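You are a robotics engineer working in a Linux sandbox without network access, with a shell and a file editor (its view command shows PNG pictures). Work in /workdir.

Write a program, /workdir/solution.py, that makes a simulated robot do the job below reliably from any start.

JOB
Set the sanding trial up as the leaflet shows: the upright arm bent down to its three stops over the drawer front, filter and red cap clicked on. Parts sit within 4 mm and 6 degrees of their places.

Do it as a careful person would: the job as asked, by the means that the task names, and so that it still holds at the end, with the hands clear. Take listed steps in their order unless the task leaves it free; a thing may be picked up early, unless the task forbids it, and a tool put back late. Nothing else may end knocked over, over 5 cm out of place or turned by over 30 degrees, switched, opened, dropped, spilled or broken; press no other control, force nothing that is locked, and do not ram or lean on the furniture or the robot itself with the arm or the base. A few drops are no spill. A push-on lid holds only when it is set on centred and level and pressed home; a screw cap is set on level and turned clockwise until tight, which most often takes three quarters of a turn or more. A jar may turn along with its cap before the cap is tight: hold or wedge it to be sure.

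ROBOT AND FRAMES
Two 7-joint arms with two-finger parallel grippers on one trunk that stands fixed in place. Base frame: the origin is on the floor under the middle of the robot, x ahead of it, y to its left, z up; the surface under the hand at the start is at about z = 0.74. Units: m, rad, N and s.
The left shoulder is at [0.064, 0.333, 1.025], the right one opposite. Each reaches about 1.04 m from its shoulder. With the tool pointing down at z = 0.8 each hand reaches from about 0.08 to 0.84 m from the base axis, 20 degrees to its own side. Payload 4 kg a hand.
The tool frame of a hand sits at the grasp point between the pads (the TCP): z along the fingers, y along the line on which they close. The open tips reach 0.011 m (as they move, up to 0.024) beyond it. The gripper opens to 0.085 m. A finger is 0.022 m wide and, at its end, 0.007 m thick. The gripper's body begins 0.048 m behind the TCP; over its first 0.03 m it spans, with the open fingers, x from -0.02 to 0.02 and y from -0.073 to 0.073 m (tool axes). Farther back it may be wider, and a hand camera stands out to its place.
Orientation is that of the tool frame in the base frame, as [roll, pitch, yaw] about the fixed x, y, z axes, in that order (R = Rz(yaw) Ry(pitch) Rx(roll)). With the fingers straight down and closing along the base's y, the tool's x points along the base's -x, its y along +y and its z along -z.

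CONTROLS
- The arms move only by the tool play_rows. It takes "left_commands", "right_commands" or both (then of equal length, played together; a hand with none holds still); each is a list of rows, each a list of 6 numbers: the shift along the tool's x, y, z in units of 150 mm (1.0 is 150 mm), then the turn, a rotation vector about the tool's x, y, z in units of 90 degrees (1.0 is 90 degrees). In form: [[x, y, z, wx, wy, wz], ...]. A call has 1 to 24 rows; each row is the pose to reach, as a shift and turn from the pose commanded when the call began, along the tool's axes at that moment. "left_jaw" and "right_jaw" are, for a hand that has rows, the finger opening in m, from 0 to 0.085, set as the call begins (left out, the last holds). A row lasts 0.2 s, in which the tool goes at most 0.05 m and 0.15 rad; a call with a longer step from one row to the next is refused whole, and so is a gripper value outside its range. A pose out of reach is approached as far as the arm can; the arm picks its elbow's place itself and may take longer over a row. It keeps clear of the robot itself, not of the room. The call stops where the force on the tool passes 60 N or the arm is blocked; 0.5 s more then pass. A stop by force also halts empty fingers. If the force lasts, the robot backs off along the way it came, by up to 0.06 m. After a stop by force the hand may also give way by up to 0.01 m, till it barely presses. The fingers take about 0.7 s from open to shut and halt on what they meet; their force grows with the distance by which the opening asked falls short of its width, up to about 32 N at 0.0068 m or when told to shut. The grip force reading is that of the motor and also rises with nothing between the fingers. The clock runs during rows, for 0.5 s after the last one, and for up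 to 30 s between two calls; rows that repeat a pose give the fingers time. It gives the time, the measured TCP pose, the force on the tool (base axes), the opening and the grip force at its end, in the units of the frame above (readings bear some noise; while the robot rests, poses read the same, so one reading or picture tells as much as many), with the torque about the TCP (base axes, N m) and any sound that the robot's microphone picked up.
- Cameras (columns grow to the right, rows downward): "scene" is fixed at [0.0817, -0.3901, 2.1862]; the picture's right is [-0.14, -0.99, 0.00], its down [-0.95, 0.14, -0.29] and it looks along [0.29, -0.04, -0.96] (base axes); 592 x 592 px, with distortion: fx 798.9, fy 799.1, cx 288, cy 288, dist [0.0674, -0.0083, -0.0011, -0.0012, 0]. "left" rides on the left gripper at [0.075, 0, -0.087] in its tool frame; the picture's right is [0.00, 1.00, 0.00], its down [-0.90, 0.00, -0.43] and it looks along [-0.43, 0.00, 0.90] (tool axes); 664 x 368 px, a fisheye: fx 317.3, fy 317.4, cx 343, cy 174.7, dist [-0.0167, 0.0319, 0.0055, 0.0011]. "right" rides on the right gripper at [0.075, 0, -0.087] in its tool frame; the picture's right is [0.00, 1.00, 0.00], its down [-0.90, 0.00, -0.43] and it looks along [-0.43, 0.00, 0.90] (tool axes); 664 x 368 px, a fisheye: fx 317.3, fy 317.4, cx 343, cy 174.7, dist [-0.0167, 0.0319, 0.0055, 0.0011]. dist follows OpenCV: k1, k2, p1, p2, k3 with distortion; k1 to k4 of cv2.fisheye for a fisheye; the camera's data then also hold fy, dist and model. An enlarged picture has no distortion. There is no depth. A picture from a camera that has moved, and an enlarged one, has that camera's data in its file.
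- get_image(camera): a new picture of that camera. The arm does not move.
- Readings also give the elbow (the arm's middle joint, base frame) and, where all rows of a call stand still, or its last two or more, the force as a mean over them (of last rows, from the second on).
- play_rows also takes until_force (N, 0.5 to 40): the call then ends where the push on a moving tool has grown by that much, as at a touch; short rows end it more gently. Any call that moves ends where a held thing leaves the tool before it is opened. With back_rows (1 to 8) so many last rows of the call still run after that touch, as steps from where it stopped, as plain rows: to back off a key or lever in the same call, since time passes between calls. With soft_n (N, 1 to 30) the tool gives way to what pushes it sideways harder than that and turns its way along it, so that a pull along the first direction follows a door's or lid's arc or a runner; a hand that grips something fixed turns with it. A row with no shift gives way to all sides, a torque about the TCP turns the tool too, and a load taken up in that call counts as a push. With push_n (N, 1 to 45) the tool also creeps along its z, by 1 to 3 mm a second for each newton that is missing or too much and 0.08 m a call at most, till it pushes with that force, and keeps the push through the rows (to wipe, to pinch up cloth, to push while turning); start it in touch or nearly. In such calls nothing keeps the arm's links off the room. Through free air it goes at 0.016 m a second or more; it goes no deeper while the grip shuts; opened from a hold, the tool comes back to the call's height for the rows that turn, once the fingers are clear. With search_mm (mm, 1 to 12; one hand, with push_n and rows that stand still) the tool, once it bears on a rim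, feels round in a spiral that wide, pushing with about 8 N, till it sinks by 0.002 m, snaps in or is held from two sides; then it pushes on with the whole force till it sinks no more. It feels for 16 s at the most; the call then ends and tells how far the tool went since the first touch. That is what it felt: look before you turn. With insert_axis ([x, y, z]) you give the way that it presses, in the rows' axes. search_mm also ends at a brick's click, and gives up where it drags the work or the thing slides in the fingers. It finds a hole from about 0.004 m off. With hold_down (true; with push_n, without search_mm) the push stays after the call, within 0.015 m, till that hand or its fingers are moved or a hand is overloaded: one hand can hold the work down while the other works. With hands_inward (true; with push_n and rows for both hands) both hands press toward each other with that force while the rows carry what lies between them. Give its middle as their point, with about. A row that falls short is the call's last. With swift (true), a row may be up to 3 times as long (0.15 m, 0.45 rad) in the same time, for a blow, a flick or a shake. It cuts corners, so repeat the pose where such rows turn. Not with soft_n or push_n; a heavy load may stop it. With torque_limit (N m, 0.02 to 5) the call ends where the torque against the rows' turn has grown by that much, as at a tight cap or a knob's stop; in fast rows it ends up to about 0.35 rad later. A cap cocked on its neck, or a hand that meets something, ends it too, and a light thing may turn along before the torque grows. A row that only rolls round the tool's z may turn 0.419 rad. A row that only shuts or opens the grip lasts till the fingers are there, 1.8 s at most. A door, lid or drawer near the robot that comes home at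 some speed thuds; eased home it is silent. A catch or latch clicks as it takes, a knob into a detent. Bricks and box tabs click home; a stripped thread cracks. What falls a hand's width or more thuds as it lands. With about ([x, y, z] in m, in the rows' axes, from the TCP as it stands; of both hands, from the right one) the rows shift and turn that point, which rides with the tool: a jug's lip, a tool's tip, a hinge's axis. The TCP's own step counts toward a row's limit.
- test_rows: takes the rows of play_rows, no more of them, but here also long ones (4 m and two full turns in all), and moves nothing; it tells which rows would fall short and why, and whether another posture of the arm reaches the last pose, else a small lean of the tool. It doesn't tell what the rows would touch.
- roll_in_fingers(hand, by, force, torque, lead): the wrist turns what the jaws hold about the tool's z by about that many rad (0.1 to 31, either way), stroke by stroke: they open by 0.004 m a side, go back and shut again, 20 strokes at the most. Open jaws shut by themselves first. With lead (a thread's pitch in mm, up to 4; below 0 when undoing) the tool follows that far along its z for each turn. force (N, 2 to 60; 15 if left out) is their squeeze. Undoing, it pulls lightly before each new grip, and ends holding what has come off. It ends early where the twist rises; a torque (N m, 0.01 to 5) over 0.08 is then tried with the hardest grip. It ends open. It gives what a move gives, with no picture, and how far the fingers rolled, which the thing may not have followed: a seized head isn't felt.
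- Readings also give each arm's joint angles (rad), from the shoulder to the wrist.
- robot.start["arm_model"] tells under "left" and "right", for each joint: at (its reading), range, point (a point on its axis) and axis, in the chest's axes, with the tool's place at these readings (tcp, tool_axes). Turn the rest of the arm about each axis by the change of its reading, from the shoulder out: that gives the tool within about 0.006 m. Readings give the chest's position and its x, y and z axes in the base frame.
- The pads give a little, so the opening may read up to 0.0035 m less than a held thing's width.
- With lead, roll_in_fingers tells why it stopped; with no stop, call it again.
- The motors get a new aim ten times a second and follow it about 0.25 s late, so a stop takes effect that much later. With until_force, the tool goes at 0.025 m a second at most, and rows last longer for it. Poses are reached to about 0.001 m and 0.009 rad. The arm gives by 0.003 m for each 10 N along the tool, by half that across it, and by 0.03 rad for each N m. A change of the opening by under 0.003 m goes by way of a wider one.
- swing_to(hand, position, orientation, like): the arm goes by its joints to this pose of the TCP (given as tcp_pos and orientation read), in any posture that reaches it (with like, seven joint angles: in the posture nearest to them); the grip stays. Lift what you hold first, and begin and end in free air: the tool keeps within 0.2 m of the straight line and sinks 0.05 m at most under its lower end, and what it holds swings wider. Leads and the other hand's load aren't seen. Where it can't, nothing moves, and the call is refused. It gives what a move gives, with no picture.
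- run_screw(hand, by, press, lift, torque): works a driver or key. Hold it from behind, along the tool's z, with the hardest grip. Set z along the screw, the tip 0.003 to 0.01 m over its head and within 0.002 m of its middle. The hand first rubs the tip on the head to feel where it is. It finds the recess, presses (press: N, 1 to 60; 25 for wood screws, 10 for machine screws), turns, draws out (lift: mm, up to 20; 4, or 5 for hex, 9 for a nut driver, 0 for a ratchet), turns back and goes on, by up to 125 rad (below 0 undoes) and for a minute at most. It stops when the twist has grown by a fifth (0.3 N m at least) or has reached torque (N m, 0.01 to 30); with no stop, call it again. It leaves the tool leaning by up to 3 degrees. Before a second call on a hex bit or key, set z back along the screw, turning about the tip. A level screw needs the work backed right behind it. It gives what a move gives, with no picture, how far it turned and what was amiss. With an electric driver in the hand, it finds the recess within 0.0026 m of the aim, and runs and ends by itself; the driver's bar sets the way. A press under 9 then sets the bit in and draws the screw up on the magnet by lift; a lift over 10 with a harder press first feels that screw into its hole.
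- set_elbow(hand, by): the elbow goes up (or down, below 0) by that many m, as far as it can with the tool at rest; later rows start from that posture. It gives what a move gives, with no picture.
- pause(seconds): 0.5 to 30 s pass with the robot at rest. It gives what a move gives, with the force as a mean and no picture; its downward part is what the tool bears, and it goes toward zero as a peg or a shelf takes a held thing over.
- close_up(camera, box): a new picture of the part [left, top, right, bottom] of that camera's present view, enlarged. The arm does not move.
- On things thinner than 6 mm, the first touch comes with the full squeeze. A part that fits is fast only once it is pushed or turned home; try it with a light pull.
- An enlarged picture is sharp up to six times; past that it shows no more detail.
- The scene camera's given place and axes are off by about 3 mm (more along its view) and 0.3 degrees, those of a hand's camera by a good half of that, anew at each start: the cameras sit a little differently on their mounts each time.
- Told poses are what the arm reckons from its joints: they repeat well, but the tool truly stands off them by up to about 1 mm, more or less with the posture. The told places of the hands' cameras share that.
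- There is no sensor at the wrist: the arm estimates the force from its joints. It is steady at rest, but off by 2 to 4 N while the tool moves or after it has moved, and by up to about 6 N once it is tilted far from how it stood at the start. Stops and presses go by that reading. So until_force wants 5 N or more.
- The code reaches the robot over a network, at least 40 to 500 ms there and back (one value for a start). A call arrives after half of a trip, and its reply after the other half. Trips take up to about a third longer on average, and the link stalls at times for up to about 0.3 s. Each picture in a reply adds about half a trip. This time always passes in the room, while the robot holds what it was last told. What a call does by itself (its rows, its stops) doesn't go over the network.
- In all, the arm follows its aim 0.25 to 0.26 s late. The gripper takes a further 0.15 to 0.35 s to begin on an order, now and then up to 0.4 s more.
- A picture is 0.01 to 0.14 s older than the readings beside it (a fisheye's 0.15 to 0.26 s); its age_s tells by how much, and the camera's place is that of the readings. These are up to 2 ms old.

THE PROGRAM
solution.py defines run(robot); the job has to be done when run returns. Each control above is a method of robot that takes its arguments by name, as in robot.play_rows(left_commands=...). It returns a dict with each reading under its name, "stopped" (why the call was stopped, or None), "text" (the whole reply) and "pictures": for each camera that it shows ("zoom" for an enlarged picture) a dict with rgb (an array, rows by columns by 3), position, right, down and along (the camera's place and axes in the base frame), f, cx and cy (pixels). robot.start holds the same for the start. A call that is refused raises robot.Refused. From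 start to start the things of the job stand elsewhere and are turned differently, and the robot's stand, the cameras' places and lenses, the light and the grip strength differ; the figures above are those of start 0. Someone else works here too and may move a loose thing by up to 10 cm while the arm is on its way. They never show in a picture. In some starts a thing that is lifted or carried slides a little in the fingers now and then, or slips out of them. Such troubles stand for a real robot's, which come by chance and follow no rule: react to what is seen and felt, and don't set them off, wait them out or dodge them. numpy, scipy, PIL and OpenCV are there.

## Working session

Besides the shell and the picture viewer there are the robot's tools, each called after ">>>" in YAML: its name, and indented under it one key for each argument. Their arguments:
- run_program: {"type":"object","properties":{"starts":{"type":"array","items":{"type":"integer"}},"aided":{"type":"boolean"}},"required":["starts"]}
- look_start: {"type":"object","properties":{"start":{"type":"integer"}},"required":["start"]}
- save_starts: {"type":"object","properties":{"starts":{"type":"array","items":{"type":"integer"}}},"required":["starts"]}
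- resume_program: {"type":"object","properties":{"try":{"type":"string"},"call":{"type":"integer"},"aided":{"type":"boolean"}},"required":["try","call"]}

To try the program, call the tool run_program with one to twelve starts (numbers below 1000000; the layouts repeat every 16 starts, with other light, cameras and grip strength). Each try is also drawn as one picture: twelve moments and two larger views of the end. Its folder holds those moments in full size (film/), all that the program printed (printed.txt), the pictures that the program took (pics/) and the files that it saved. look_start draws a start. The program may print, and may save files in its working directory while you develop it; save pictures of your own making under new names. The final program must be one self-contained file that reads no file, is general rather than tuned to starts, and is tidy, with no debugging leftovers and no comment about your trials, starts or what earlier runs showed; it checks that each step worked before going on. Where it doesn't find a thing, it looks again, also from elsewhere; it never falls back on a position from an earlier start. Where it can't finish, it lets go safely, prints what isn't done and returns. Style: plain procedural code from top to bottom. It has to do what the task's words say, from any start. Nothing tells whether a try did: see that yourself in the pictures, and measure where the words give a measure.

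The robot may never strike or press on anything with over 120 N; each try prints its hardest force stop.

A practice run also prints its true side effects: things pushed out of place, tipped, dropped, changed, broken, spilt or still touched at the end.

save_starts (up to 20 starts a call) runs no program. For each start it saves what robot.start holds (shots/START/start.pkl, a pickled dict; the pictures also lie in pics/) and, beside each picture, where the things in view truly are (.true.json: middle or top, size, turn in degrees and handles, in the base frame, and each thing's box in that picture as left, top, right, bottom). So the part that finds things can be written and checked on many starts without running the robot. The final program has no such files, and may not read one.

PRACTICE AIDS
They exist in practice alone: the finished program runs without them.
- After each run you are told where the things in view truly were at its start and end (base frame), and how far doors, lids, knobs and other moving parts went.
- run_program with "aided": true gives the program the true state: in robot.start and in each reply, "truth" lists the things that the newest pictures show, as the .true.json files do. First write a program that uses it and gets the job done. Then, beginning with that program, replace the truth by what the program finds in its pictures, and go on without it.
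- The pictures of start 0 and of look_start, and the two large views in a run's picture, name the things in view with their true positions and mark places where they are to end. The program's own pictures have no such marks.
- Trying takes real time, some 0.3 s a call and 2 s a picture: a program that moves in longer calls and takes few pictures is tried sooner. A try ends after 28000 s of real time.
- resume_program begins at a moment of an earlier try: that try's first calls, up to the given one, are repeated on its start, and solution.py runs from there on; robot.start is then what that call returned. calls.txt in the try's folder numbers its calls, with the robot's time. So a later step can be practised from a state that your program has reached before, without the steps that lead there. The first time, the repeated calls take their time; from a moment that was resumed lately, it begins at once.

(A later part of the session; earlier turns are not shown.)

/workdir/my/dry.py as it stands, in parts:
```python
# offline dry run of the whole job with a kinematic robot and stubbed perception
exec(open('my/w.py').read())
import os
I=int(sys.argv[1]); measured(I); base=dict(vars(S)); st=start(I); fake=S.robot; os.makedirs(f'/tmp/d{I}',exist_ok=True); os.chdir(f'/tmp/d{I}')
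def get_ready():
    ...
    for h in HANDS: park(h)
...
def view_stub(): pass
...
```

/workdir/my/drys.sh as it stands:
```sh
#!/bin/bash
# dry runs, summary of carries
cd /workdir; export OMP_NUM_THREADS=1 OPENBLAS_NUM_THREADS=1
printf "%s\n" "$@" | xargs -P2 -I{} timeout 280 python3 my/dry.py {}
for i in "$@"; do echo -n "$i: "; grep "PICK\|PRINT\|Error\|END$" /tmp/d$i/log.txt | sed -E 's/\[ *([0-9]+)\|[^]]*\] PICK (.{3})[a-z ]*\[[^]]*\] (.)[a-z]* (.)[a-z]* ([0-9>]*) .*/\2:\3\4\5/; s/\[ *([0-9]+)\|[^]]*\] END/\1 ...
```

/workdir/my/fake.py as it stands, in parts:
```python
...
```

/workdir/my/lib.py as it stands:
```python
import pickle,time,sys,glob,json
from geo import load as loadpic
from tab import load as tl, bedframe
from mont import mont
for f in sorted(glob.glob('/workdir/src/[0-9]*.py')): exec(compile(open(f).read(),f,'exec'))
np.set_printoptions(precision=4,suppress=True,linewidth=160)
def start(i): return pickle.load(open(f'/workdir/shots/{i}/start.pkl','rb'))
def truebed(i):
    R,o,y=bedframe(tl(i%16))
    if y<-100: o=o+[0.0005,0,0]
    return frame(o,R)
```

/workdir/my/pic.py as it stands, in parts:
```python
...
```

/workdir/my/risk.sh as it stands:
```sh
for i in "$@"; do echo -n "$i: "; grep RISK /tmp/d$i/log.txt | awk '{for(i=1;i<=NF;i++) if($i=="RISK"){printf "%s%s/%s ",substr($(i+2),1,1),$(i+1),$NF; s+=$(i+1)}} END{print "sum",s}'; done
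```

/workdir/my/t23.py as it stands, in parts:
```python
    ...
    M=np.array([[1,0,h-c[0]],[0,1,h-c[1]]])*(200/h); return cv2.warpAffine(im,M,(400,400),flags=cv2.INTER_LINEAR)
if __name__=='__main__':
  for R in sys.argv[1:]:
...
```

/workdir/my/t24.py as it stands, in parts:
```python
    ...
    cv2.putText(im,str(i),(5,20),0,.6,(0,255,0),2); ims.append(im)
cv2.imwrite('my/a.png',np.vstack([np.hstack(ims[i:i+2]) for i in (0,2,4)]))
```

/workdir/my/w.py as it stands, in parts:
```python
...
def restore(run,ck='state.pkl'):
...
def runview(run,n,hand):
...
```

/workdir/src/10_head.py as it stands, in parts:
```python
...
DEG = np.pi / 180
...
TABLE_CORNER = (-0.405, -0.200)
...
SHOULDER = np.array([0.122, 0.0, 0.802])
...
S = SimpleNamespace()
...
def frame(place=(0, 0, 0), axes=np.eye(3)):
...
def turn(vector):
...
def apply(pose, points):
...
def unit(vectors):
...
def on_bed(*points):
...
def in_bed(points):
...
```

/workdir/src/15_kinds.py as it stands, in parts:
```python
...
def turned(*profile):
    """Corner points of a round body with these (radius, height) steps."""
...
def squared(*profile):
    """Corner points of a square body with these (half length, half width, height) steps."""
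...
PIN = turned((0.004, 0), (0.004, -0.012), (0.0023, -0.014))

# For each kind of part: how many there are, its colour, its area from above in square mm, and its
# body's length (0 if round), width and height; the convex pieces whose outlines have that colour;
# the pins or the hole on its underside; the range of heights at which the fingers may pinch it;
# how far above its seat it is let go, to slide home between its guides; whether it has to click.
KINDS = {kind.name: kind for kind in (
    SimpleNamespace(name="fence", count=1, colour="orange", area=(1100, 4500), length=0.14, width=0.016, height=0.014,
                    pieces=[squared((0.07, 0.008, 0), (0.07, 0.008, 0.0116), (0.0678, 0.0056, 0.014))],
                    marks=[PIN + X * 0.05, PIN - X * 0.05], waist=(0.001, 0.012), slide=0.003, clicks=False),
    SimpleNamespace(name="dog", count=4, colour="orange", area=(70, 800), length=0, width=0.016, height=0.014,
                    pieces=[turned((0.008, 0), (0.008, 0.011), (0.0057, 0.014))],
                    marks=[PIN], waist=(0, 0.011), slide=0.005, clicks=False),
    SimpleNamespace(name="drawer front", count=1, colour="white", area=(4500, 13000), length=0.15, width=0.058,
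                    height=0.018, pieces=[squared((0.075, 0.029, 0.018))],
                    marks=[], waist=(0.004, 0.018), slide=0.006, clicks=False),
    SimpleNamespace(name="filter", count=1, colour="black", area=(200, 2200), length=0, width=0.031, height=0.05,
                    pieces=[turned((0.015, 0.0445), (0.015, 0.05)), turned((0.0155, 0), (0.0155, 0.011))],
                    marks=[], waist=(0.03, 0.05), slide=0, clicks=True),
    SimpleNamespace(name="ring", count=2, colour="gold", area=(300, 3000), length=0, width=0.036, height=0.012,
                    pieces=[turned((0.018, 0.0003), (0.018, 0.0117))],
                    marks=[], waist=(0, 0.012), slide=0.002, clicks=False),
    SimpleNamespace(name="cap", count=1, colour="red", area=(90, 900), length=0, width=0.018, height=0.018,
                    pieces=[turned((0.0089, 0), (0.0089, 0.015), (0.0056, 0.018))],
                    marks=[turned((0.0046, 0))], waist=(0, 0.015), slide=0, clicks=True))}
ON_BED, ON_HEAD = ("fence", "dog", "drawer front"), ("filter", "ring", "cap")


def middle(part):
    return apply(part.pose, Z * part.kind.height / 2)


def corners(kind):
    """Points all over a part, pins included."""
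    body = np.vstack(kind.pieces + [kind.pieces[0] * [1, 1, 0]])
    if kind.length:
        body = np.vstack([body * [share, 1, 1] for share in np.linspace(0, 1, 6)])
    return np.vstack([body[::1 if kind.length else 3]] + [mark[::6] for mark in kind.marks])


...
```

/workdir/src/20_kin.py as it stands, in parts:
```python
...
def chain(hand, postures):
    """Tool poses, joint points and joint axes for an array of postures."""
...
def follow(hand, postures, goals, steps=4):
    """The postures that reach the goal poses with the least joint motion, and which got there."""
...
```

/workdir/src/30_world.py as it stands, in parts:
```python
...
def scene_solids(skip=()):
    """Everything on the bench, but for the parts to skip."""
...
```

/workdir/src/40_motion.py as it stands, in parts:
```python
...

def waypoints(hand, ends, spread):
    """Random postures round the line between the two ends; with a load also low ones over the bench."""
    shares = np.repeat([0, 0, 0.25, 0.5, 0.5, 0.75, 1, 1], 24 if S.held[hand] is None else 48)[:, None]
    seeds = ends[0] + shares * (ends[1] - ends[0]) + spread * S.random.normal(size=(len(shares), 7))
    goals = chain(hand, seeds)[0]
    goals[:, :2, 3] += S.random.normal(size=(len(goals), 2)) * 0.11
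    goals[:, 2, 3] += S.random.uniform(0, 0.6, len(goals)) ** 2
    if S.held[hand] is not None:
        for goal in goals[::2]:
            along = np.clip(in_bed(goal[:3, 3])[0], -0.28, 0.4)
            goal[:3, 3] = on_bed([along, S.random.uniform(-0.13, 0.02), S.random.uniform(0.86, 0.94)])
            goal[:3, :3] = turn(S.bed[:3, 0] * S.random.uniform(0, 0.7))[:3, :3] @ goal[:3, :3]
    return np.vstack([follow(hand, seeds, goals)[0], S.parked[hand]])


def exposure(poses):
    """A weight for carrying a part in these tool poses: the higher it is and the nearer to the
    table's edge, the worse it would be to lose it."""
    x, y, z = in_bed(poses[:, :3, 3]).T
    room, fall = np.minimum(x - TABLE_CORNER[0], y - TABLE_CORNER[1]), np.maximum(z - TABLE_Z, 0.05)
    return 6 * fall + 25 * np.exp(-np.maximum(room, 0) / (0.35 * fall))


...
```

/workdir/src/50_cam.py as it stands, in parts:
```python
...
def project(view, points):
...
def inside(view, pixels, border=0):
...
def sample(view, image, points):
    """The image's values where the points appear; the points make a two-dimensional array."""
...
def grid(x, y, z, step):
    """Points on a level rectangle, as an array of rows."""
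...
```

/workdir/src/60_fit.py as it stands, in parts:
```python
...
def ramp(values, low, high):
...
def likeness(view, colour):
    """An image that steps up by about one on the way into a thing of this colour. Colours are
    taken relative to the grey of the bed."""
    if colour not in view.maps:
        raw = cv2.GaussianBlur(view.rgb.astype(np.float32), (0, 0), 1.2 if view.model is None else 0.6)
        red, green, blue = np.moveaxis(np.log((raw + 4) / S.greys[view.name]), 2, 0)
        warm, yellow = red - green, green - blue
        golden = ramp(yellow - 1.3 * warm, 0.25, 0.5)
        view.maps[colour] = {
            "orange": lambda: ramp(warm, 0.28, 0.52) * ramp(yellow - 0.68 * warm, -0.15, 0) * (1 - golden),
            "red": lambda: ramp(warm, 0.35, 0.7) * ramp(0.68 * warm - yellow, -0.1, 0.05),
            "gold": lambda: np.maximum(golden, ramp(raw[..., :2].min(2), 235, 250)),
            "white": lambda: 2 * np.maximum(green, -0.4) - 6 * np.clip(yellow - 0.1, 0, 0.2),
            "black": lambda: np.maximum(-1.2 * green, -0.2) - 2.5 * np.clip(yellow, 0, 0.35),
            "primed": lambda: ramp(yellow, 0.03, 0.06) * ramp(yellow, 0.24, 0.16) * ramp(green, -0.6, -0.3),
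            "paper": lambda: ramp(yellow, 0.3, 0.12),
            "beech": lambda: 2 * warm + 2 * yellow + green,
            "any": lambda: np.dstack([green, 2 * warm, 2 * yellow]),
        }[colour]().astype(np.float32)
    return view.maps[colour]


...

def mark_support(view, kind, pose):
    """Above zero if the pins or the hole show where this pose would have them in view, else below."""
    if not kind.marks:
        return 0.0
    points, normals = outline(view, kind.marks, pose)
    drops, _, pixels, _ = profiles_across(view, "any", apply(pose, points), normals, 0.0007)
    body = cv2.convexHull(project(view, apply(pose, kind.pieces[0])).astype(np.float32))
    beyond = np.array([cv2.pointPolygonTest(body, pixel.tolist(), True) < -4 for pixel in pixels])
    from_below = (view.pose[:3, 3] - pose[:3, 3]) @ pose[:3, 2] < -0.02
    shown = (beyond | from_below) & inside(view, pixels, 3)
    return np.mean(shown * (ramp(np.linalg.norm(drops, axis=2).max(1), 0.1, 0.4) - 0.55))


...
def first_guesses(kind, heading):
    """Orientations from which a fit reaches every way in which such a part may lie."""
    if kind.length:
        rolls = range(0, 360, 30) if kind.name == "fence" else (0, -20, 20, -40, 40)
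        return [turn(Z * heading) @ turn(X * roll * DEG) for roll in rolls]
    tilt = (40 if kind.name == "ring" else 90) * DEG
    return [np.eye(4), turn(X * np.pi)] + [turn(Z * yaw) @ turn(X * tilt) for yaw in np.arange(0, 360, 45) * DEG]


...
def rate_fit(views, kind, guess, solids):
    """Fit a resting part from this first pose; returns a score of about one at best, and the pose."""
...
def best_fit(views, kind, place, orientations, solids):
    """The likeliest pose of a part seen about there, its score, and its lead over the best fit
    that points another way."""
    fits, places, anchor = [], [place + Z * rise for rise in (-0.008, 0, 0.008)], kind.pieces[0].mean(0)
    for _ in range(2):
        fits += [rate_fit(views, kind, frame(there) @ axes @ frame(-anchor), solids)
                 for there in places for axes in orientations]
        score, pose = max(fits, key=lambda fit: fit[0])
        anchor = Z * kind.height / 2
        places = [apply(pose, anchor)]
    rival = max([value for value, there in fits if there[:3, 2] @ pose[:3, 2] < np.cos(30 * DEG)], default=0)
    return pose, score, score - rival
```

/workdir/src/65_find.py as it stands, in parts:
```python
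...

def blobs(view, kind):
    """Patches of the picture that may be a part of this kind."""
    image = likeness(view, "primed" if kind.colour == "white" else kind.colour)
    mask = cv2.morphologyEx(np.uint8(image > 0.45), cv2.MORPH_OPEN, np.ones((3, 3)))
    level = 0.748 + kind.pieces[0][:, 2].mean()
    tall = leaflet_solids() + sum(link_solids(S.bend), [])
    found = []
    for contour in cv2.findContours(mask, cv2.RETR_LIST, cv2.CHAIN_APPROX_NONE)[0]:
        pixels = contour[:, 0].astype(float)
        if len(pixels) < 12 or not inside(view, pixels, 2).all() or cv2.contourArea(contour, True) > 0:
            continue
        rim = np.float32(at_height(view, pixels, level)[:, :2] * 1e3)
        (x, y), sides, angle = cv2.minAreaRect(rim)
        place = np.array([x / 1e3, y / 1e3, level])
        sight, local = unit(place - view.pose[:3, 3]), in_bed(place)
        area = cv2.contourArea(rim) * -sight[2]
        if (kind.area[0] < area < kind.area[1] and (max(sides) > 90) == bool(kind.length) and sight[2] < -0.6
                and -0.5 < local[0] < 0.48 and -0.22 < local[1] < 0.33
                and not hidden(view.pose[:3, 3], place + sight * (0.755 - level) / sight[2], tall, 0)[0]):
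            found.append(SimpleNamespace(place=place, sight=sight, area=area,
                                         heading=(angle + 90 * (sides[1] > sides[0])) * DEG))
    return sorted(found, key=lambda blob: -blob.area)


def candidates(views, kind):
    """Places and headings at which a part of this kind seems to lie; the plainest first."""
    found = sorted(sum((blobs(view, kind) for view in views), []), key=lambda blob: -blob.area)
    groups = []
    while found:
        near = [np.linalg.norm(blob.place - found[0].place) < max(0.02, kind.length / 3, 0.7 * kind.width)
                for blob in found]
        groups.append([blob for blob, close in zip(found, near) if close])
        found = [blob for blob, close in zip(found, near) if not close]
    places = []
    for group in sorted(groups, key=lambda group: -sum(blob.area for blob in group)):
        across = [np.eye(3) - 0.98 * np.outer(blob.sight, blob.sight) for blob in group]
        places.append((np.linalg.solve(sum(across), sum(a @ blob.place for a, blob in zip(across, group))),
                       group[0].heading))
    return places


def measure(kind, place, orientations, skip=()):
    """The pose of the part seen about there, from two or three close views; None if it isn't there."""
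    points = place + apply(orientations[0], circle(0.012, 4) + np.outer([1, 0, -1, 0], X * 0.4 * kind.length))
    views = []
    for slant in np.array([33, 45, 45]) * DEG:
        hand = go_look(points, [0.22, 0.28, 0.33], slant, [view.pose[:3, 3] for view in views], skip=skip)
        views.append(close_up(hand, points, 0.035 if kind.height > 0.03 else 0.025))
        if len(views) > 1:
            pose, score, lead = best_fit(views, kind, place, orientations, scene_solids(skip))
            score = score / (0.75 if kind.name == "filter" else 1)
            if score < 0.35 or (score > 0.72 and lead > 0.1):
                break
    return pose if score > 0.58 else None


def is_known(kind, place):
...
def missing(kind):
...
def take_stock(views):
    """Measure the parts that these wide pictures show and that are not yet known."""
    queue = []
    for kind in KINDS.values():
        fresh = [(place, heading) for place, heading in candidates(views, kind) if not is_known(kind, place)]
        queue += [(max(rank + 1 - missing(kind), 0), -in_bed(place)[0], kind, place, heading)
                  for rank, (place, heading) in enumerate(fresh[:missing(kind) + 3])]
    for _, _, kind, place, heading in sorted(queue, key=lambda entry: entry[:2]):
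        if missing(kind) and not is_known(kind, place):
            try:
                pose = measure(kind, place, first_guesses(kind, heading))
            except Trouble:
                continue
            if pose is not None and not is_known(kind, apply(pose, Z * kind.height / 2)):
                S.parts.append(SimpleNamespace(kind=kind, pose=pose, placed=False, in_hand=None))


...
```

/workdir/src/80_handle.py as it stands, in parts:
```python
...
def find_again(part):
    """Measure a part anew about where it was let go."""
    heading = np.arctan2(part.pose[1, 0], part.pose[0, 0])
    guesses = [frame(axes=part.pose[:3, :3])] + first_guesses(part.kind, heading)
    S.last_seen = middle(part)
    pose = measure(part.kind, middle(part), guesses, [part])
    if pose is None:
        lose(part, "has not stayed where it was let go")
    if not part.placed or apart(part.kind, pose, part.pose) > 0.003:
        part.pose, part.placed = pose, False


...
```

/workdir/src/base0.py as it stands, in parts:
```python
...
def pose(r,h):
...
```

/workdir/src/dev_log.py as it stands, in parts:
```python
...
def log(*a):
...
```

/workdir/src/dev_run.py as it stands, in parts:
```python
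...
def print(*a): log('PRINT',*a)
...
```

```bash
cd /workdir && export OMP_NUM_THREADS=1 OPENBLAS_NUM_THREADS=1 && python3 - <<'E'
s=open('src/40_motion.py').read()
a=s.index('def waypoints('); b=s.index('def exposure(')
new='''def waypoints(hand, ends, spread):
    """Random postures round the line between the two ends. With a load there are also low ones
    over the middle of the bench, and ones that lean past the foot of the model arm."""
    shares = np.repeat([0, 0, 0.25, 0.5, 0.5, 0.75, 1, 1], 24 if S.held[hand] is None else 64)[:, None]
    seeds = ends[0] + shares * (ends[1] - ends[0]) + spread * S.random.normal(size=(len(shares), 7))
    goals = chain(hand, seeds)[0]
    for i, goal in enumerate(goals):
        if S.held[hand] is None or i % 4 == 0:
            goal[:3, 3] += [*S.random.normal(0, 0.11, 2), S.random.uniform(0, 0.6) ** 2]
        elif i % 8 == 1:
            along = np.clip(in_bed(goal[:3, 3])[0], -0.25, 0.3)
            goal[:3, 3] = on_bed([along, 0, 0.87] + S.random.uniform([-0.08, -0.05, 0], [0.08, 0.1, 0.08]))
        else:
            goal[:] = turn(S.bed[:3, 0] * S.random.uniform(0.1, 0.7)) @ turn(Z * S.random.normal(0, 0.5)) @ goal
            goal[:3, 3] = on_bed([SHOULDER[0], 0, 0.86] + S.random.uniform([-0.1, -0.13, 0], [0.1, -0.04, 0.04]))
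    return np.vstack([follow(hand, seeds, goals, 5)[0], S.parked[hand]])


'''
open('src/40_motion.py','w').write(s[:a]+new+s[b:])
E
my/drys.sh 0 2 4 6 | awk '{print $1,$NF}'; my/risk.sh 0 2 4 6
```

```text
0: 63s
2: 92s
4: 41s
6: 53s
0: f0.07/3:1s d0.26/6:3s d0.29/6:2s d0.41/5:1s d0.12/4:3s d0.02/2:0s f0.16/5:2s r0.23/5:2s r0.12/4:5s c0.17/6:2s c0.29/5:5s c0.24/4:1s sum 2.38
2: f0.20/3:2s f0.09/3:3s d0.28/7:2s d0.29/4:2s d0.48/7:2s d0.08/3:1s d0.01/2:0s f0.56/5:6s r0.37/4:6s r0.25/4:5s c0.07/4:1s c0.50/5:3s c0.14/4:2s sum 3.32
4: f0.08/2:1s d0.15/5:2s d0.62/6:1s d0.06/3:1s d0.25/4:1s d0.01/2:0s f0.35/5:3s r0.22/5:2s r0.09/3:2s c0.11/3:2s sum 1.94
6: f0.07/3:1s d0.22/5:4s d0.23/5:2s d0.39/5:3s d0.09/3:1s d0.02/2:0s f0.17/5:3s r0.11/4:5s r0.26/4:6s c0.11/3:4s sum 1.67
```

```bash
cd /workdir && export OMP_NUM_THREADS=1 OPENBLAS_NUM_THREADS=1 && python3 - <<'E'
def sub(f,a,b):
    s=open(f).read(); assert s.count(a)==1,(f,a,s.count(a)); open(f,'w').write(s.replace(a,b))
sub('src/65_find.py','''def candidates(views, kind):
    """Places and headings at which a part of this kind seems to lie; the plainest first."""
    found = sorted(sum((blobs(view, kind) for view in views), []), key=lambda blob: -blob.area)
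''','''def lying_filters(view):
    """Patches of the picture that look like a filter on its side: pale pleats between two black ends."""
    step, headings = 0.002, np.arange(0, 180, 15) * DEG
    points = on_bed(grid((TABLE_CORNER[0], 0.6), (TABLE_CORNER[1], 0.4), 0.765, step))
    black = np.minimum(cv2.blur(sample(view, likeness(view, "black"), points), (2, 2)), 1)
    pale = sample(view, likeness(view, "pleats"), points)

    def across(image, heading, *places):
        offsets = apply(turn(Z * heading), [(x, y, 0) for x in places for y in (-0.006, 0, 0.006)])
        return np.array([np.roll(image, np.round(offset[1::-1] / step).astype(int), (0, 1)) for offset in offsets])

    scores = np.array([np.minimum(across(black, heading, -0.02, 0.02).min(0), across(pale, heading, -0.01, 0, 0.01).mean(0))
                       for heading in headings])
    best = cv2.blur(scores.max(0), (3, 3))
    sights = unit(points - view.pose[:3, 3])
    peaks = (best > 0.15) & (best == cv2.dilate(best, np.ones((15, 15)))) & (sights[..., 2] < -0.6)
    return [SimpleNamespace(place=points[at], sight=sights[at], area=3000 * best[at],
                            heading=np.arctan2(S.bed[1, 0], S.bed[0, 0]) + headings[scores[:, at[0], at[1]].argmax()])
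            for at in zip(*np.nonzero(peaks))]


def candidates(views, kind):
    """Places and headings at which a part of this kind seems to lie; the plainest first."""
    found = [blob for view in views for blob in blobs(view, kind) + (lying_filters(view) if kind.name == "filter" else [])]
    found.sort(key=lambda blob: -blob.area)
''')
sub('src/60_fit.py','''            "paper":''','''            "pleats": lambda: ramp(yellow, 0.42, 0.3) * ramp(green, -0.7, -0.4),
            "paper":''')
E
cat > my/t27.py <<'E'
exec(open('my/w.py').read())
import re,time
CASES={21:[0.542,-0.238,0.755],24:[0.525,-0.272,0.755],25:[0.629,0.339,0.756],26:[0.572,-0.177,0.763]}
for r,true in CASES.items():
    run=f'015_start{r}'; L=open(f'runs/{run}/log.txt').read(); L=L[L.index('DROP filter'):]
    ck=sorted(glob.glob(f'runs/{run}/ck_*.pkl'),key=lambda f:int(f.split('_')[-1][:-4]))[-1]; restore(run,ck.split('/')[-1])
    print(r,in_bed(np.array(true)))
    for n,h in re.findall(r'#(\d+) get_image (\w+)',L)[:9]:
        v=runview(run,int(n),h); t=time.time(); b=lying_filters(v)
        d=np.array(true)-v.pose[:3,3]
        print('  ',n,'slant %.0f'%np.degrees(np.arccos(-unit(d)[2])),int(inside(v,project(v,np.array(true)))),[(int(np.linalg.norm((x.place-true)[:2])*1e3),round(float(x.area)/3000,2)) for x in b])
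print(time.time()-t)
E
python3 my/t27.py
```

```text
21 [0.2581 0.1628 0.755 ]
   339 slant 14 1 [(355, 0.19), (415, 0.91), (396, 0.79), (380, 0.52), (390, 0.55), (272, 0.81), (256, 0.8), (371, 0.27), (254, 0.24), (220, 0.53), (363, 0.33), (337, 0.3), (232, 0.39), (330, 0.27), (169, 0.45), (183, 0.36), (275, 0.58), (318, 0.45), (269, 0.7), (307, 0.86), (312, 0.78)]
   341 slant 29 1 [(276, 0.69), (296, 0.67), (355, 0.33), (295, 0.3), (344, 0.4), (321, 0.39), (193, 0.71), (322, 0.25), (179, 0.63), (149, 0.66), (314, 0.24), (12, 0.42), (285, 0.22)]
   347 slant 23 0 [(398, 0.95), (401, 0.68), (431, 0.19), (328, 0.25), (407, 0.23), (305, 0.2), (381, 0.63), (270, 0.34), (193, 0.37), (248, 0.25), (226, 0.39), (166, 0.5), (190, 0.54), (275, 0.5), (300, 0.48)]
   349 slant 11 1 [(354, 0.44), (342, 0.37), (328, 0.54), (302, 0.66), (222, 0.16), (366, 0.33), (272, 0.17), (230, 0.16), (283, 0.22), (354, 0.22), (237, 0.59), (296, 0.27), (366, 0.38), (337, 0.39), (214, 0.83), (327, 0.23), (158, 0.5), (180, 0.47), (358, 0.32), (320, 0.43), (268, 0.35), (252, 0.35), (357, 0.7), (333, 0.69), (237, 0.5), (330, 0.84), (287, 0.74), (291, 0.23)]
   351 slant 31 0 [(469, 0.32), (433, 0.26), (514, 0.22), (372, 0.7), (536, 0.5), (400, 0.54), (351, 0.6), (460, 0.79), (487, 0.71), (496, 0.34), (353, 0.38), (312, 0.68), (408, 0.25), (370, 0.25), (396, 0.28), (369, 0.25), (435, 0.46), (292, 0.68), (405, 0.67), (432, 0.86), (278, 0.33), (229, 0.76), (293, 0.27), (226, 0.63), (356, 0.44), (334, 0.36), (205, 0.3), (182, 0.6), (572, 0.73), (315, 0.26), (188, 0.39), (167, 0.62), (296, 0.18), (153, 0.35), (43, 0.17), (300, 0.25), (261, 0.33), (247, 0.26), (484, 0.24), (481, 0.17)]
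   353 slant 38 0 [(626, 0.59), (561, 0.58), (494, 0.2), (460, 0.34), (385, 0.26), (485, 0.19), (349, 0.2), (425, 0.62), (445, 0.36), (268, 0.23), (321, 0.31), (363, 0.31), (405, 0.42), (254, 0.25), (258, 0.26), (318, 0.27), (372, 0.28), (256, 0.16), (385, 0.34), (329, 0.24), (303, 0.21), (328, 0.24), (345, 0.27), (274, 0.18), (347, 0.49), (421, 0.18), (467, 0.21), (495, 0.68)]
   355 slant 54 0 [(703, 0.37), (702, 0.37), (669, 0.26), (722, 0.17), (630, 0.27), (649, 0.41), (612, 0.57)]
   359 slant 61 1 [(607, 0.4), (567, 0.4), (718, 0.29), (656, 0.53), (706, 0.73), (678, 0.42), (393, 0.29), (447, 0.15), (374, 0.26), (329, 0.28), (428, 0.47), (362, 0.2), (406, 0.26), (379, 0.29), (360, 0.51), (262, 0.49), (304, 0.55), (235, 0.25), (464, 0.24), (447, 0.7)]
   373 slant 49 1 [(179, 0.51)]
24 [0.2923 0.0437 0.755 ]
   381 slant 35 1 [(379, 0.49), (305, 0.72), (345, 0.52), (385, 0.43), (289, 0.72), (384, 0.37), (403, 0.51), (350, 0.58), (316, 0.66), (412, 0.73), (266, 0.68), (457, 0.55), (495, 0.73), (455, 0.3), (367, 0.62), (486, 0.82), (320, 0.55), (193, 0.42), (289, 0.24), (431, 0.23), (399, 0.38), (353, 0.23), (353, 0.23), (331, 0.24), (414, 0.34), (358, 0.38), (318, 0.32), (170, 0.6), (192, 0.69), (331, 0.21), (151, 0.63), (165, 0.38), (191, 0.38), (322, 0.15)]
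   383 slant 24 1 [(202, 0.22), (263, 0.19), (211, 0.78), (249, 0.47), (171, 0.36), (209, 0.8), (167, 0.43), (178, 0.34), (331, 0.16)]
   413 slant 25 1 [(257, 0.69), (236, 0.41), (195, 0.44), (345, 0.5), (341, 0.3), (417, 0.31), (412, 0.28), (341, 0.31), (276, 0.27), (213, 0.35), (350, 0.39), (185, 0.59), (282, 0.59), (327, 0.24), (204, 0.39), (171, 0.4), (325, 0.22), (292, 0.17)]
   415 slant 20 1 [(250, 0.26), (244, 0.3), (235, 0.18), (292, 0.78), (162, 0.42), (148, 0.49), (159, 0.57), (249, 0.61), (160, 0.56), (265, 0.21), (346, 0.8), (350, 0.44)]
   427 slant 2 1 [(348, 0.54), (381, 0.23), (356, 0.56), (242, 0.15), (230, 0.29), (163, 0.4), (409, 0.66), (223, 0.41), (341, 0.17), (162, 0.48), (321, 0.21), (371, 0.19)]
   429 slant 29 1 [(168, 0.48), (205, 0.82), (263, 0.25), (208, 0.77), (225, 0.75), (114, 0.22), (382, 0.22), (336, 0.35), (386, 0.45), (378, 0.45), (350, 0.49)]
   431 slant 36 1 [(483, 0.44), (341, 0.68), (311, 0.73), (446, 0.27), (285, 0.67), (470, 0.55), (430, 0.31), (324, 0.55), (387, 0.16), (425, 0.55), (354, 0.74), (273, 0.62), (243, 0.62), (447, 0.65), (409, 0.6), (447, 0.61), (190, 0.8), (321, 0.28), (392, 0.27), (266, 0.37), (200, 0.81), (374, 0.46), (159, 0.54), (191, 0.36), (399, 0.3), (331, 0.31), (194, 0.3), (317, 0.24), (575, 0.64), (529, 0.23), (552, 0.24), (380, 0.36), (328, 0.38), (492, 0.31)]
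   433 slant 34 0 [(329, 0.25), (380, 0.37), (340, 0.29), (422, 0.2), (463, 0.97), (332, 0.28), (245, 0.16), (198, 0.29), (463, 0.66), (405, 0.35), (207, 0.4), (319, 0.24), (405, 0.31), (572, 0.73), (300, 0.34), (407, 0.33), (307, 0.32), (217, 0.28), (405, 0.22), (451, 0.38), (322, 0.34), (435, 0.4), (502, 0.25), (490, 0.46), (530, 0.31), (381, 0.65), (393, 0.69)]
   437 slant 62 0 [(462, 0.58), (378, 0.57), (473, 0.66), (410, 0.51), (323, 0.4), (433, 0.48), (245, 0.24), (357, 0.22), (286, 0.26), (383, 0.16), (383, 0.16), (382, 0.16), (403, 0.22), (359, 0.23), (314, 0.45), (290, 0.46), (425, 0.63), (384, 0.21), (311, 0.19), (305, 0.22), (333, 0.37)]
25 [0.2313 0.1991 0.756 ]
   344 slant 21 1 [(401, 0.76), (391, 0.47), (266, 0.83), (363, 0.26), (228, 0.54), (206, 0.37), (344, 0.2), (231, 0.37), (313, 0.16), (174, 0.46), (159, 0.41), (176, 0.21), (202, 0.26), (271, 0.75)]
   346 slant 22 1 [(290, 0.72), (306, 0.57), (354, 0.33), (258, 0.25), (295, 0.27), (313, 0.42), (343, 0.38), (206, 0.63), (309, 0.34), (175, 0.63), (150, 0.61), (299, 0.28), (8, 0.25)]
   352 slant 29 0 [(400, 0.56)]
   354 slant 23 1 [(506, 0.3), (427, 0.68), (373, 0.47), (387, 0.71), (365, 0.61), (513, 0.63), (391, 0.58), (367, 0.55), (319, 0.46), (395, 0.33), (344, 0.6), (357, 0.61), (408, 0.79), (317, 0.31), (432, 0.71), (322, 0.39), (348, 0.44), (256, 0.71), (353, 0.17), (239, 0.31), (329, 0.18), (292, 0.37), (227, 0.17), (311, 0.37), (333, 0.34), (183, 0.6), (193, 0.25), (153, 0.38), (173, 0.36), (150, 0.21), (197, 0.7), (247, 0.73)]
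   357 slant 64 1 [(325, 0.2), (344, 0.25), (391, 0.32), (371, 0.19), (357, 0.28), (322, 0.32), (237, 0.42), (403, 0.2), (303, 0.28), (280, 0.24), (398, 0.39), (357, 0.75)]
   360 slant 56 1 [(388, 0.22), (365, 0.19), (363, 0.19), (343, 0.21), (383, 0.47), (327, 0.26), (216, 0.37), (411, 0.9), (364, 0.7), (296, 0.37), (278, 0.38), (208, 0.17), (207, 0.17), (172, 0.51), (103, 0.81), (496, 0.77), (150, 0.4), (296, 0.46), (117, 0.94), (288, 0.37), (280, 0.45)]
   362 slant 64 1 [(408, 0.24), (330, 0.39), (424, 0.52), (305, 0.84), (362, 0.29), (296, 0.33), (631, 0.77), (625, 0.31)]
   364 slant 65 1 [(441, 0.59), (440, 0.59), (340, 0.45), (439, 0.59), (361, 0.21), (409, 0.62), (388, 0.27), (350, 0.26), (311, 0.31), (298, 0.36), (271, 0.32), (322, 0.58), (376, 0.36), (352, 0.67), (640, 0.27)]
   384 slant 35 0 [(211, 0.59), (161, 0.67), (164, 0.34)]
26 [0.1466 0.1427 0.763 ]
   366 slant 28 1 [(354, 0.91), (318, 0.81), (278, 0.54), (289, 0.51), (186, 0.83), (149, 0.32), (262, 0.27), (162, 0.25), (139, 0.5), (238, 0.29), (134, 0.42), (213, 0.27), (86, 0.45), (205, 0.2), (188, 0.21), (76, 0.36), (37, 0.35), (2, 0.68), (129, 0.51), (113, 0.54), (164, 0.45), (215, 0.37), (246, 0.78)]
   368 slant 12 1 [(369, 0.63), (367, 0.63), (365, 0.63), (363, 0.63), (330, 0.67), (336, 0.57), (310, 0.4), (365, 0.56), (383, 0.77), (348, 0.49), (309, 0.62), (295, 0.62), (259, 0.69), (345, 0.73), (254, 0.62), (373, 0.67), (401, 0.7), (361, 0.44), (284, 0.65), (378, 0.67), (188, 0.43), (332, 0.24), (242, 0.57), (298, 0.43), (238, 0.18), (291, 0.35), (243, 0.39), (203, 0.32), (215, 0.32), (119, 0.67), (98, 0.67), (347, 0.63), (208, 0.23), (300, 0.6), (74, 0.41), (62, 0.47), (42, 0.46), (5, 0.44)]
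   370 slant 22 0 [(479, 0.45), (306, 0.22), (346, 0.19), (246, 0.27), (317, 0.23), (141, 0.41), (125, 0.34), (224, 0.51), (101, 0.33), (416, 0.23)]
   372 slant 21 1 [(124, 0.54), (120, 0.78), (133, 0.46), (90, 0.36), (98, 0.29), (42, 0.48), (44, 0.44), (209, 0.37), (5, 0.9), (238, 0.17), (346, 0.76), (366, 0.76), (242, 0.25), (321, 0.24), (120, 0.58), (319, 0.29), (163, 0.52), (349, 0.73), (158, 0.66), (145, 0.59), (349, 0.21), (185, 0.48), (241, 0.54)]
   374 slant 40 1 [(294, 0.35), (250, 0.25), (305, 0.35), (220, 0.25), (305, 0.22), (99, 0.56), (265, 0.58), (241, 0.43), (205, 0.21), (263, 0.34), (286, 0.37), (193, 0.16), (78, 0.26), (42, 0.69), (17, 0.51), (262, 0.68), (220, 0.31), (63, 0.39), (120, 0.48), (299, 0.27), (232, 0.34), (365, 0.23), (157, 0.19), (86, 0.22), (258, 0.4), (322, 0.72), (110, 0.5), (193, 0.5)]
   376 slant 50 1 [(315, 0.17), (288, 0.25), (287, 0.25), (243, 0.23), (320, 0.18), (285, 0.47), (231, 0.27), (461, 0.79), (279, 0.93), (95, 0.66), (200, 0.4), (52, 0.69), (201, 0.38), (18, 0.74), (216, 0.56), (247, 0.24), (16, 0.75), (228, 0.58), (222, 0.66)]
   381 slant 61 1 [(337, 0.56), (279, 0.26), (260, 0.26), (314, 0.72), (222, 0.36), (207, 0.36), (277, 0.26), (242, 0.36), (210, 0.39), (298, 0.57), (176, 0.21), (283, 0.16), (310, 0.36), (291, 0.66)]
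   383 slant 60 1 [(437, 0.17), (353, 0.38), (362, 0.37), (292, 0.61), (306, 0.41), (222, 0.3), (230, 0.3), (315, 0.64), (255, 0.21), (201, 0.43), (272, 0.23), (240, 0.17), (331, 0.3), (289, 0.44), (270, 0.42), (336, 0.26), (325, 0.2), (343, 0.72), (337, 0.94), (372, 0.89)]
   400 slant 52 1 [(122, 0.41), (79, 0.58), (12, 0.82)]
0.21570467948913574
```

```bash
cd /workdir && export OMP_NUM_THREADS=1 OPENBLAS_NUM_THREADS=1 && cat > my/t28.py <<'E'
exec(open('my/w.py').read())
import re,time
CASES={21:[0.542,-0.238,0.755],24:[0.525,-0.272,0.755],25:[0.629,0.339,0.756],26:[0.572,-0.177,0.763]}
def each():
  for r,true in CASES.items():
    run=f'015_start{r}'; L=open(f'runs/{run}/log.txt').read(); L=L[L.index('DROP filter'):]
    ck=sorted(glob.glob(f'runs/{run}/ck_*.pkl'),key=lambda f:int(f.split('_')[-1][:-4]))[-1]; restore(run,ck.split('/')[-1]); true=np.array(true)
    for n,h in re.findall(r'#(\d+) get_image (\w+)',L):
        v=runview(run,int(n),h)
        yield r,int(n),v,true,bool(inside(v,project(v,true),20) and unit(true-v.pose[:3,3])[2]<-0.75)
if __name__=='__main__':
  ims=[];k={}
  for r,n,v,true,ok in each():
    if ok and k.get(r,0)<4:
        k[r]=k.get(r,0)+1
        P=true+grid((-.06,.06),(-.06,.06),0,0.0007); ims.append(sample(v,v.rgb,P)[...,::-1])
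        c=np.log((np.median(sample(v,v.rgb,true+grid((-.008,.008),(-.008,.008),0.01,.001)),axis=(0,1))+4)/S.greys[v.name]); print(r,n,'g %.2f warm %.2f yel %.2f'%(c[1],c[0]-c[1],c[1]-c[2]),end=' | ')
  ims+=[ims[0]*0]*(16-len(ims)); cv2.imwrite('my/a.png',np.vstack([np.hstack(ims[i:i+8]) for i in (0,8)]))
E
python3 my/t28.py
```

```text
21 339 g 0.44 warm 0.03 yel 0.13 | 21 341 g 0.45 warm 0.03 yel 0.12 | 21 349 g 0.47 warm 0.02 yel 0.12 | 21 375 g 0.46 warm 0.03 yel 0.13 | 24 381 g 0.46 warm 0.04 yel 0.13 | 24 383 g 0.54 warm 0.03 yel 0.13 | 24 413 g 0.48 warm 0.03 yel 0.13 | 24 415 g 0.34 warm 0.03 yel 0.14 | 25 344 g 0.43 warm 0.04 yel 0.13 | 25 346 g 0.31 warm 0.04 yel 0.13 | 25 354 g 0.39 warm 0.04 yel 0.13 | 25 386 g 0.31 warm 0.05 yel 0.13 | 26 366 g 0.22 warm 0.05 yel 0.17 | 26 368 g 0.37 warm 0.05 yel 0.15 | 26 372 g 0.30 warm 0.05 yel 0.16 | 26 374 g 0.31 warm 0.05 yel 0.15 | 
```

View /workdir/my/a.png

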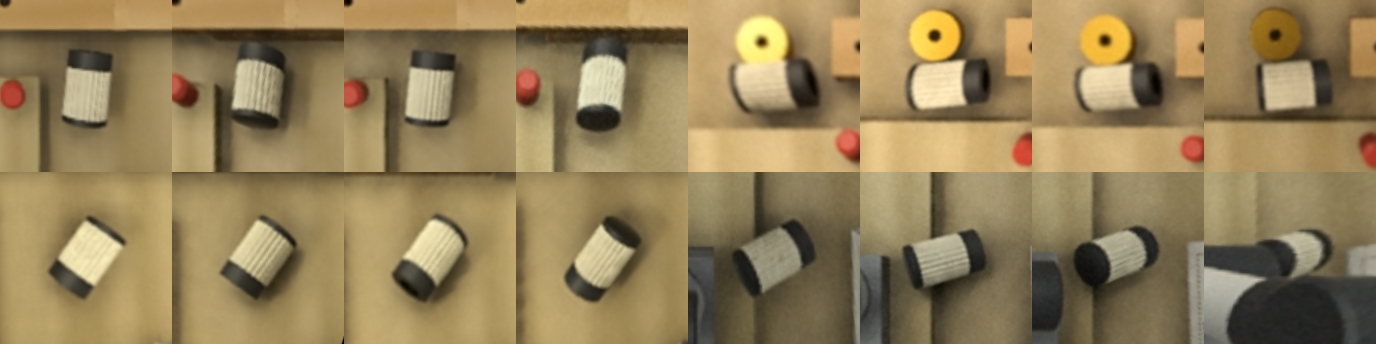

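```bash
cd /workdir && export OMP_NUM_THREADS=1 OPENBLAS_NUM_THREADS=1 && cp bak/src_015/65_find.py src/ && python3 - <<'E'
def sub(f,a,b):
    s=open(f).read(); assert s.count(a)==1,(f,a,s.count(a)); open(f,'w').write(s.replace(a,b))
sub('src/60_fit.py','''            "pleats": lambda: ramp(yellow, 0.42, 0.3) * ramp(green, -0.7, -0.4),
''','')
s=open('src/15_kinds.py').read()
a=s.index('# For each kind of part'); b=s.index('ON_BED, ON_HEAD')
s=s[:a]+'''# For each kind of part:
#   length (0 if round), width, height: its body's measures
#   looks: how it may show from above, as (colour, height of that patch, least and most square mm)
#   pieces, colour: convex pieces whose outlines are fitted, and their colour
#   marks: the pins or the hole on its underside
#   waist: the range of heights at which the fingers may pinch it
#   slide: how far above its seat it is let go, to slide home between its guides
KINDS = {kind.name: kind for kind in (
    SimpleNamespace(name="fence", count=1, length=0.14, width=0.016, height=0.014,
                    looks=[("orange", 0.757, 1100, 4500)], colour="orange",
                    pieces=[squared((0.07, 0.008, 0), (0.07, 0.008, 0.0116), (0.0678, 0.0056, 0.014))],
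                    marks=[PIN + X * 0.05, PIN - X * 0.05], waist=(0.001, 0.012), slide=0.003, clicks=False),
    SimpleNamespace(name="dog", count=4, length=0, width=0.016, height=0.014,
                    looks=[("orange", 0.756, 70, 800)], colour="orange",
                    pieces=[turned((0.008, 0), (0.008, 0.011), (0.0057, 0.014))],
                    marks=[PIN], waist=(0, 0.011), slide=0.005, clicks=False),
    SimpleNamespace(name="drawer front", count=1, length=0.15, width=0.058, height=0.018,
                    looks=[("cream", 0.766, 4500, 13000)], colour="white",
                    pieces=[squared((0.075, 0.029, 0.018))],
                    marks=[], waist=(0.004, 0.018), slide=0.006, clicks=False),
    SimpleNamespace(name="filter", count=1, length=0, width=0.031, height=0.05,
                    looks=[("black", 0.795, 200, 2200), ("cream", 0.765, 450, 1400)], colour="black",
                    pieces=[turned((0.015, 0.0445), (0.015, 0.05)), turned((0.0155, 0), (0.0155, 0.011))],
                    marks=[], waist=(0.03, 0.05), slide=0, clicks=True),
    SimpleNamespace(name="ring", count=2, length=0, width=0.036, height=0.012,
                    looks=[("gold", 0.754, 300, 3000)], colour="gold",
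                    pieces=[turned((0.018, 0.0003), (0.018, 0.0117))],
                    marks=[], waist=(0, 0.012), slide=0.002, clicks=False),
    SimpleNamespace(name="cap", count=1, length=0, width=0.018, height=0.018,
                    looks=[("red", 0.759, 90, 900)], colour="red",
                    pieces=[turned((0.0089, 0), (0.0089, 0.015), (0.0056, 0.018))],
                    marks=[turned((0.0046, 0))], waist=(0, 0.015), slide=0, clicks=True))}
'''+s[b:]
s=s.replace('''def corners(kind):''','''def eye_catcher(kind, pose):
    """The point of the part, in its own frame, at which it seems to lie when seen from above."""
    return Z * (kind.height / 2 + (kind.pieces[0][:, 2].mean() - kind.height / 2) * pose[2, 2])


def corners(kind):''')
open('src/15_kinds.py','w').write(s)
sub('src/60_fit.py','"primed"','"cream"')
sub('src/60_fit.py','''    fits, places, anchor = [], [place + Z * rise for rise in (-0.008, 0, 0.008)], kind.pieces[0].mean(0)
    for _ in range(2):
        fits += [rate_fit(views, kind, frame(there) @ axes @ frame(-anchor), solids)
                 for there in places for axes in orientations]
        score, pose = max(fits, key=lambda fit: fit[0])
        anchor = Z * kind.height / 2
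        places = [apply(pose, anchor)]
''','''    fits = [rate_fit(views, kind, frame(place + Z * rise) @ axes @ frame(-eye_catcher(kind, axes)), solids)
            for rise in (-0.008, 0, 0.008) for axes in orientations]
    centre = apply(max(fits, key=lambda fit: fit[0])[1], Z * kind.height / 2)
    fits += [rate_fit(views, kind, frame(centre) @ axes @ frame(-Z * kind.height / 2), solids) for axes in orientations]
    score, pose = max(fits, key=lambda fit: fit[0])
''')
sub('src/60_fit.py','''[turn(Z * yaw) @ turn(X * tilt) for yaw in np.arange(0, 360, 45) * DEG]''','''[turn(Z * (heading + yaw)) @ turn(X * tilt)
                                           for yaw in np.arange(0, 360, 45) * DEG]''')
sub('src/65_find.py','''def blobs(view, kind):
    """Patches of the picture that may be a part of this kind."""
    image = likeness(view, "primed" if kind.colour == "white" else kind.colour)
    mask = cv2.morphologyEx(np.uint8(image > 0.45), cv2.MORPH_OPEN, np.ones((3, 3)))
    level = 0.748 + kind.pieces[0][:, 2].mean()
''','''def blobs(view, kind, look):
    """Patches of the picture that may be a part of this kind."""
    colour, level, least, most = look
    mask = cv2.morphologyEx(np.uint8(likeness(view, colour) > 0.45), cv2.MORPH_OPEN, np.ones((3, 3)))
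''')
sub('src/65_find.py','''        if (kind.area[0] < area < kind.area[1] and (max(sides) > 90) == bool(kind.length) and sight[2] < -0.6
                and -0.5 < local[0] < 0.48 and -0.22 < local[1] < 0.33
''','''        if (least < area < most and (max(sides) > 90) == bool(kind.length) and sight[2] < -0.6
                and (local[:2] > np.subtract(TABLE_CORNER, 0.02)).all() and (local[:2] < [0.56, 0.36]).all()
''')
sub('src/65_find.py','''    return sorted(found, key=lambda blob: -blob.area)


def candidates(views, kind):''','''    return found


def candidates(views, kind, look):''')
sub('src/65_find.py','blobs(view, kind) for view','blobs(view, kind, look) for view')
sub('src/65_find.py','''        fresh = [(place, heading) for place, heading in candidates(views, kind) if not is_known(kind, place)]
        queue += [(max(rank + 1 - missing(kind), 0), -in_bed(place)[0], kind, place, heading)
                  for rank, (place, heading) in enumerate(fresh[:missing(kind) + 3])]
''','''        for rarity, look in enumerate(kind.looks):
            fresh = [spot for spot in candidates(views, kind, look) if not is_known(kind, spot[0])]
            queue += [(max(rank + 1 - missing(kind), 0) + rarity / 2, -in_bed(place)[0], kind, place, heading)
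                      for rank, (place, heading) in enumerate(fresh[:missing(kind) + 3])]
''')
sub('src/80_handle.py','measure(part.kind, middle(part), guesses, [part])','measure(part.kind, apply(part.pose, eye_catcher(part.kind, part.pose)), guesses, [part])')
E
cat > my/t29.py <<'E'
__name__='x'; exec(open('my/t28.py').read())
K=KINDS['filter']; out={}
for r,n,v,true,ok in each():
    b=blobs(v,K,K.looks[1]); d=[int(np.linalg.norm((x.place-true)[:2])*1e3) for x in b]
    o=out.setdefault(r,[[],0]); o[1]+=sum(x>25 for x in d)
    if ok: o[0].append(min(d,default=-1))
print(out)
for r,calls in ((21,(343,345)),(24,(389,391)),(24,(389,391,393)),(25,(348,350)),(26,(441,443,445)),(26,(393,395))):
    run=f'015_start{r}'; L=open(f'runs/{run}/log.txt').read()
    ck=sorted(glob.glob(f'runs/{run}/ck_*.pkl'),key=lambda f:int(f.split('_')[-1][:-4]))[-1]; restore(run,ck.split('/')[-1]); S.parts=[p for p in S.parts if p.kind is not K]
    V=[runview(run,n,re.search(rf'#{n} close_up (\w+)',L)[1]) for n in calls]; true=np.array(CASES[r])
    for k in range(2):
        p=true+np.random.default_rng(k).normal(0,.005,3)+Z*.008
        pose,s,l=best_fit(V,K,p,first_guesses(K,k*.4),scene_solids())
        print(r,calls,((apply(pose,Z*.025)-true)*1e3).round(0),(pose[:3,2]@S.bed[:3,:3]).round(2),'%.2f %.2f'%(s,l))
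E
python3 my/t29.py
```

```text
{21: [[5, 4, 5, 3, 7], 3], 24: [[6, 4, 4, 4, 0, 4, 1, 4, 2], 10], 25: [[5, 4, 4, 2], 4], 26: [[1, 1, 4, -1, 2, 6, 3, 3, 2, -1], 14]}
21 (343, 345) [0. 1. 1.] [-0.99 -0.11  0.  ] 0.67 0.21
21 (343, 345) [0. 1. 1.] [-0.99 -0.11  0.  ] 0.67 0.20
24 (389, 391) [ 1. -1.  0.] [-0.11 -0.99 -0.01] 0.56 0.13
24 (389, 391) [ 1. -1.  0.] [-0.11 -0.99 -0.01] 0.57 0.13
24 (389, 391, 393) [ 1. -1.  0.] [-0.1  -0.99 -0.01] 0.58 0.13
24 (389, 391, 393) [ 1. -1.  0.] [-0.1  -0.99 -0.01] 0.58 0.14
25 (348, 350) [ 0. -1. -1.] [ 0.82  0.57 -0.02] 0.58 0.15
25 (348, 350) [ 0. -1. -1.] [ 0.82  0.57 -0.02] 0.58 0.20
26 (441, 443, 445) [-1. -0.  0.] [-0.25 -0.88  0.4 ] 0.49 0.16
26 (441, 443, 445) [-1. -0.  0.] [-0.25 -0.88  0.4 ] 0.49 0.16
26 (393, 395) [-1. -0. -1.] [-0.29 -0.88  0.37] 0.54 0.19
26 (393, 395) [ 0.  1. -2.] [-0.65 -0.76 -0.06] 0.36 0.07
```

```bash
cd /workdir && export OMP_NUM_THREADS=1 OPENBLAS_NUM_THREADS=1 && python3 - <<'E'
def sub(f,a,b):
    s=open(f).read(); assert s.count(a)==1,(f,a,s.count(a)); open(f,'w').write(s.replace(a,b))
sub('src/60_fit.py','''def mark_support(view, kind, pose):
    """Above zero if the pins or the hole show where this pose would have them in view, else below."""
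    if not kind.marks:
''','''def pleat_support(view, pose):
    """The share of the filter's side, between its black ends, that shows as pale pleats."""
    facing = unit(apply(np.linalg.inv(pose), view.pose[:3, 3]) * [1, 1, 0])
    rim = np.array([apply(turn(Z * angle), 0.014 * facing) for angle in np.linspace(-0.7, 0.7, 9)])
    side = rim + np.linspace(0.016, 0.039, 8)[:, None, None] * Z
    return sample(view, likeness(view, "pale"), apply(pose, side)).mean()


def mark_support(view, kind, pose):
    """Above zero if the pins, the hole or the pleats show where this pose would have them, else below."""
    if kind.name == "filter":
        return pleat_support(view, pose) - 0.7
    if not kind.marks:
''')
sub('src/60_fit.py','''            "paper":''','''            "pale": lambda: ramp(yellow, 0.34, 0.24) * ramp(green, -0.9, -0.6),
            "paper":''')
sub('src/65_find.py','''            score = score / (0.75 if kind.name == "filter" else 1)
''','')
E
cat > my/t30.py <<'E'
exec(open('my/w.py').read())
import re
K=KINDS[sys.argv[1]]
for run in sorted(glob.glob('runs/015_*')+glob.glob('runs/014_start[12]')):
    run=run[5:]; L=open(f'runs/{run}/log.txt').read().split('\n'); out=[]; cl=[]
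    for l in L:
        m=re.search(r'#(\d+) close_up (\w+)',l)
        if m: cl.append((int(m[1]),m[2]))
        m=re.search(r'FIT '+K.name+r' (\d) \[.*\] -> \[(.*)\] \[(.*)\] score (\S+)',l)
        if m and float(m[4])>.4:
            restore(run); V=[runview(run,*c) for c in cl[-int(m[1]):]]
            c=on_bed(np.array(m[2].split(),float)); z=S.bed[:3,:3]@unit(np.array(m[3].split(),float))
            ax=turn(unit(np.cross(Z,z)+1e-9*X)*np.arccos(z[2])); pose=frame(c)@ax@frame(-Z*K.height/2)
            out.append('%s%s/%.2f'%('^' if z[2]>.9 else '-',m[4],np.mean([pleat_support(v,pose) for v in V])))
    print(run,*out)
E
python3 my/t30.py filter; python3 my/t29.py | tail -12 | cut -c1-100 | awk 'NR%2'
```

```text
014_start1 ^0.68/0.98 ^0.70/0.89
014_start2 ^0.71/0.99 ^0.66/0.90
015_start16 ^0.71/0.94
015_start17 ^0.69/0.99 -0.53/1.00 -0.58/1.00
015_start18 ^0.71/0.95
015_start19 ^0.71/0.94
015_start20 ^0.68/0.96
015_start21 ^0.70/0.86 -0.43/0.83 -0.46/0.89
015_start22 ^0.69/0.99
015_start23 ^0.69/0.93 ^0.67/0.89
015_start24 ^0.68/0.93 -0.50/0.17 -0.42/0.97
015_start25 ^0.69/0.92 -0.41/0.84
015_start26 ^0.70/0.83 -0.44/0.40 -0.41/0.33
015_start27 ^0.68/0.96
21 (343, 345) [0. 1. 1.] [-0.99 -0.11  0.  ] 0.85 0.34
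24 (389, 391) [ 1. -1.  0.] [-0.11 -0.99 -0.01] 0.73 0.19
24 (389, 391, 393) [ 1. -1.  0.] [-0.1  -0.99 -0.01] 0.69 0.15
25 (348, 350) [ 0. -1. -1.] [ 0.82  0.57 -0.02] 0.76 0.21
26 (441, 443, 445) [-1. -0.  0.] [-0.25 -0.88  0.4 ] 0.67 0.20
26 (393, 395) [-1. -0. -1.] [-0.29 -0.88  0.37] 0.67 0.18
```

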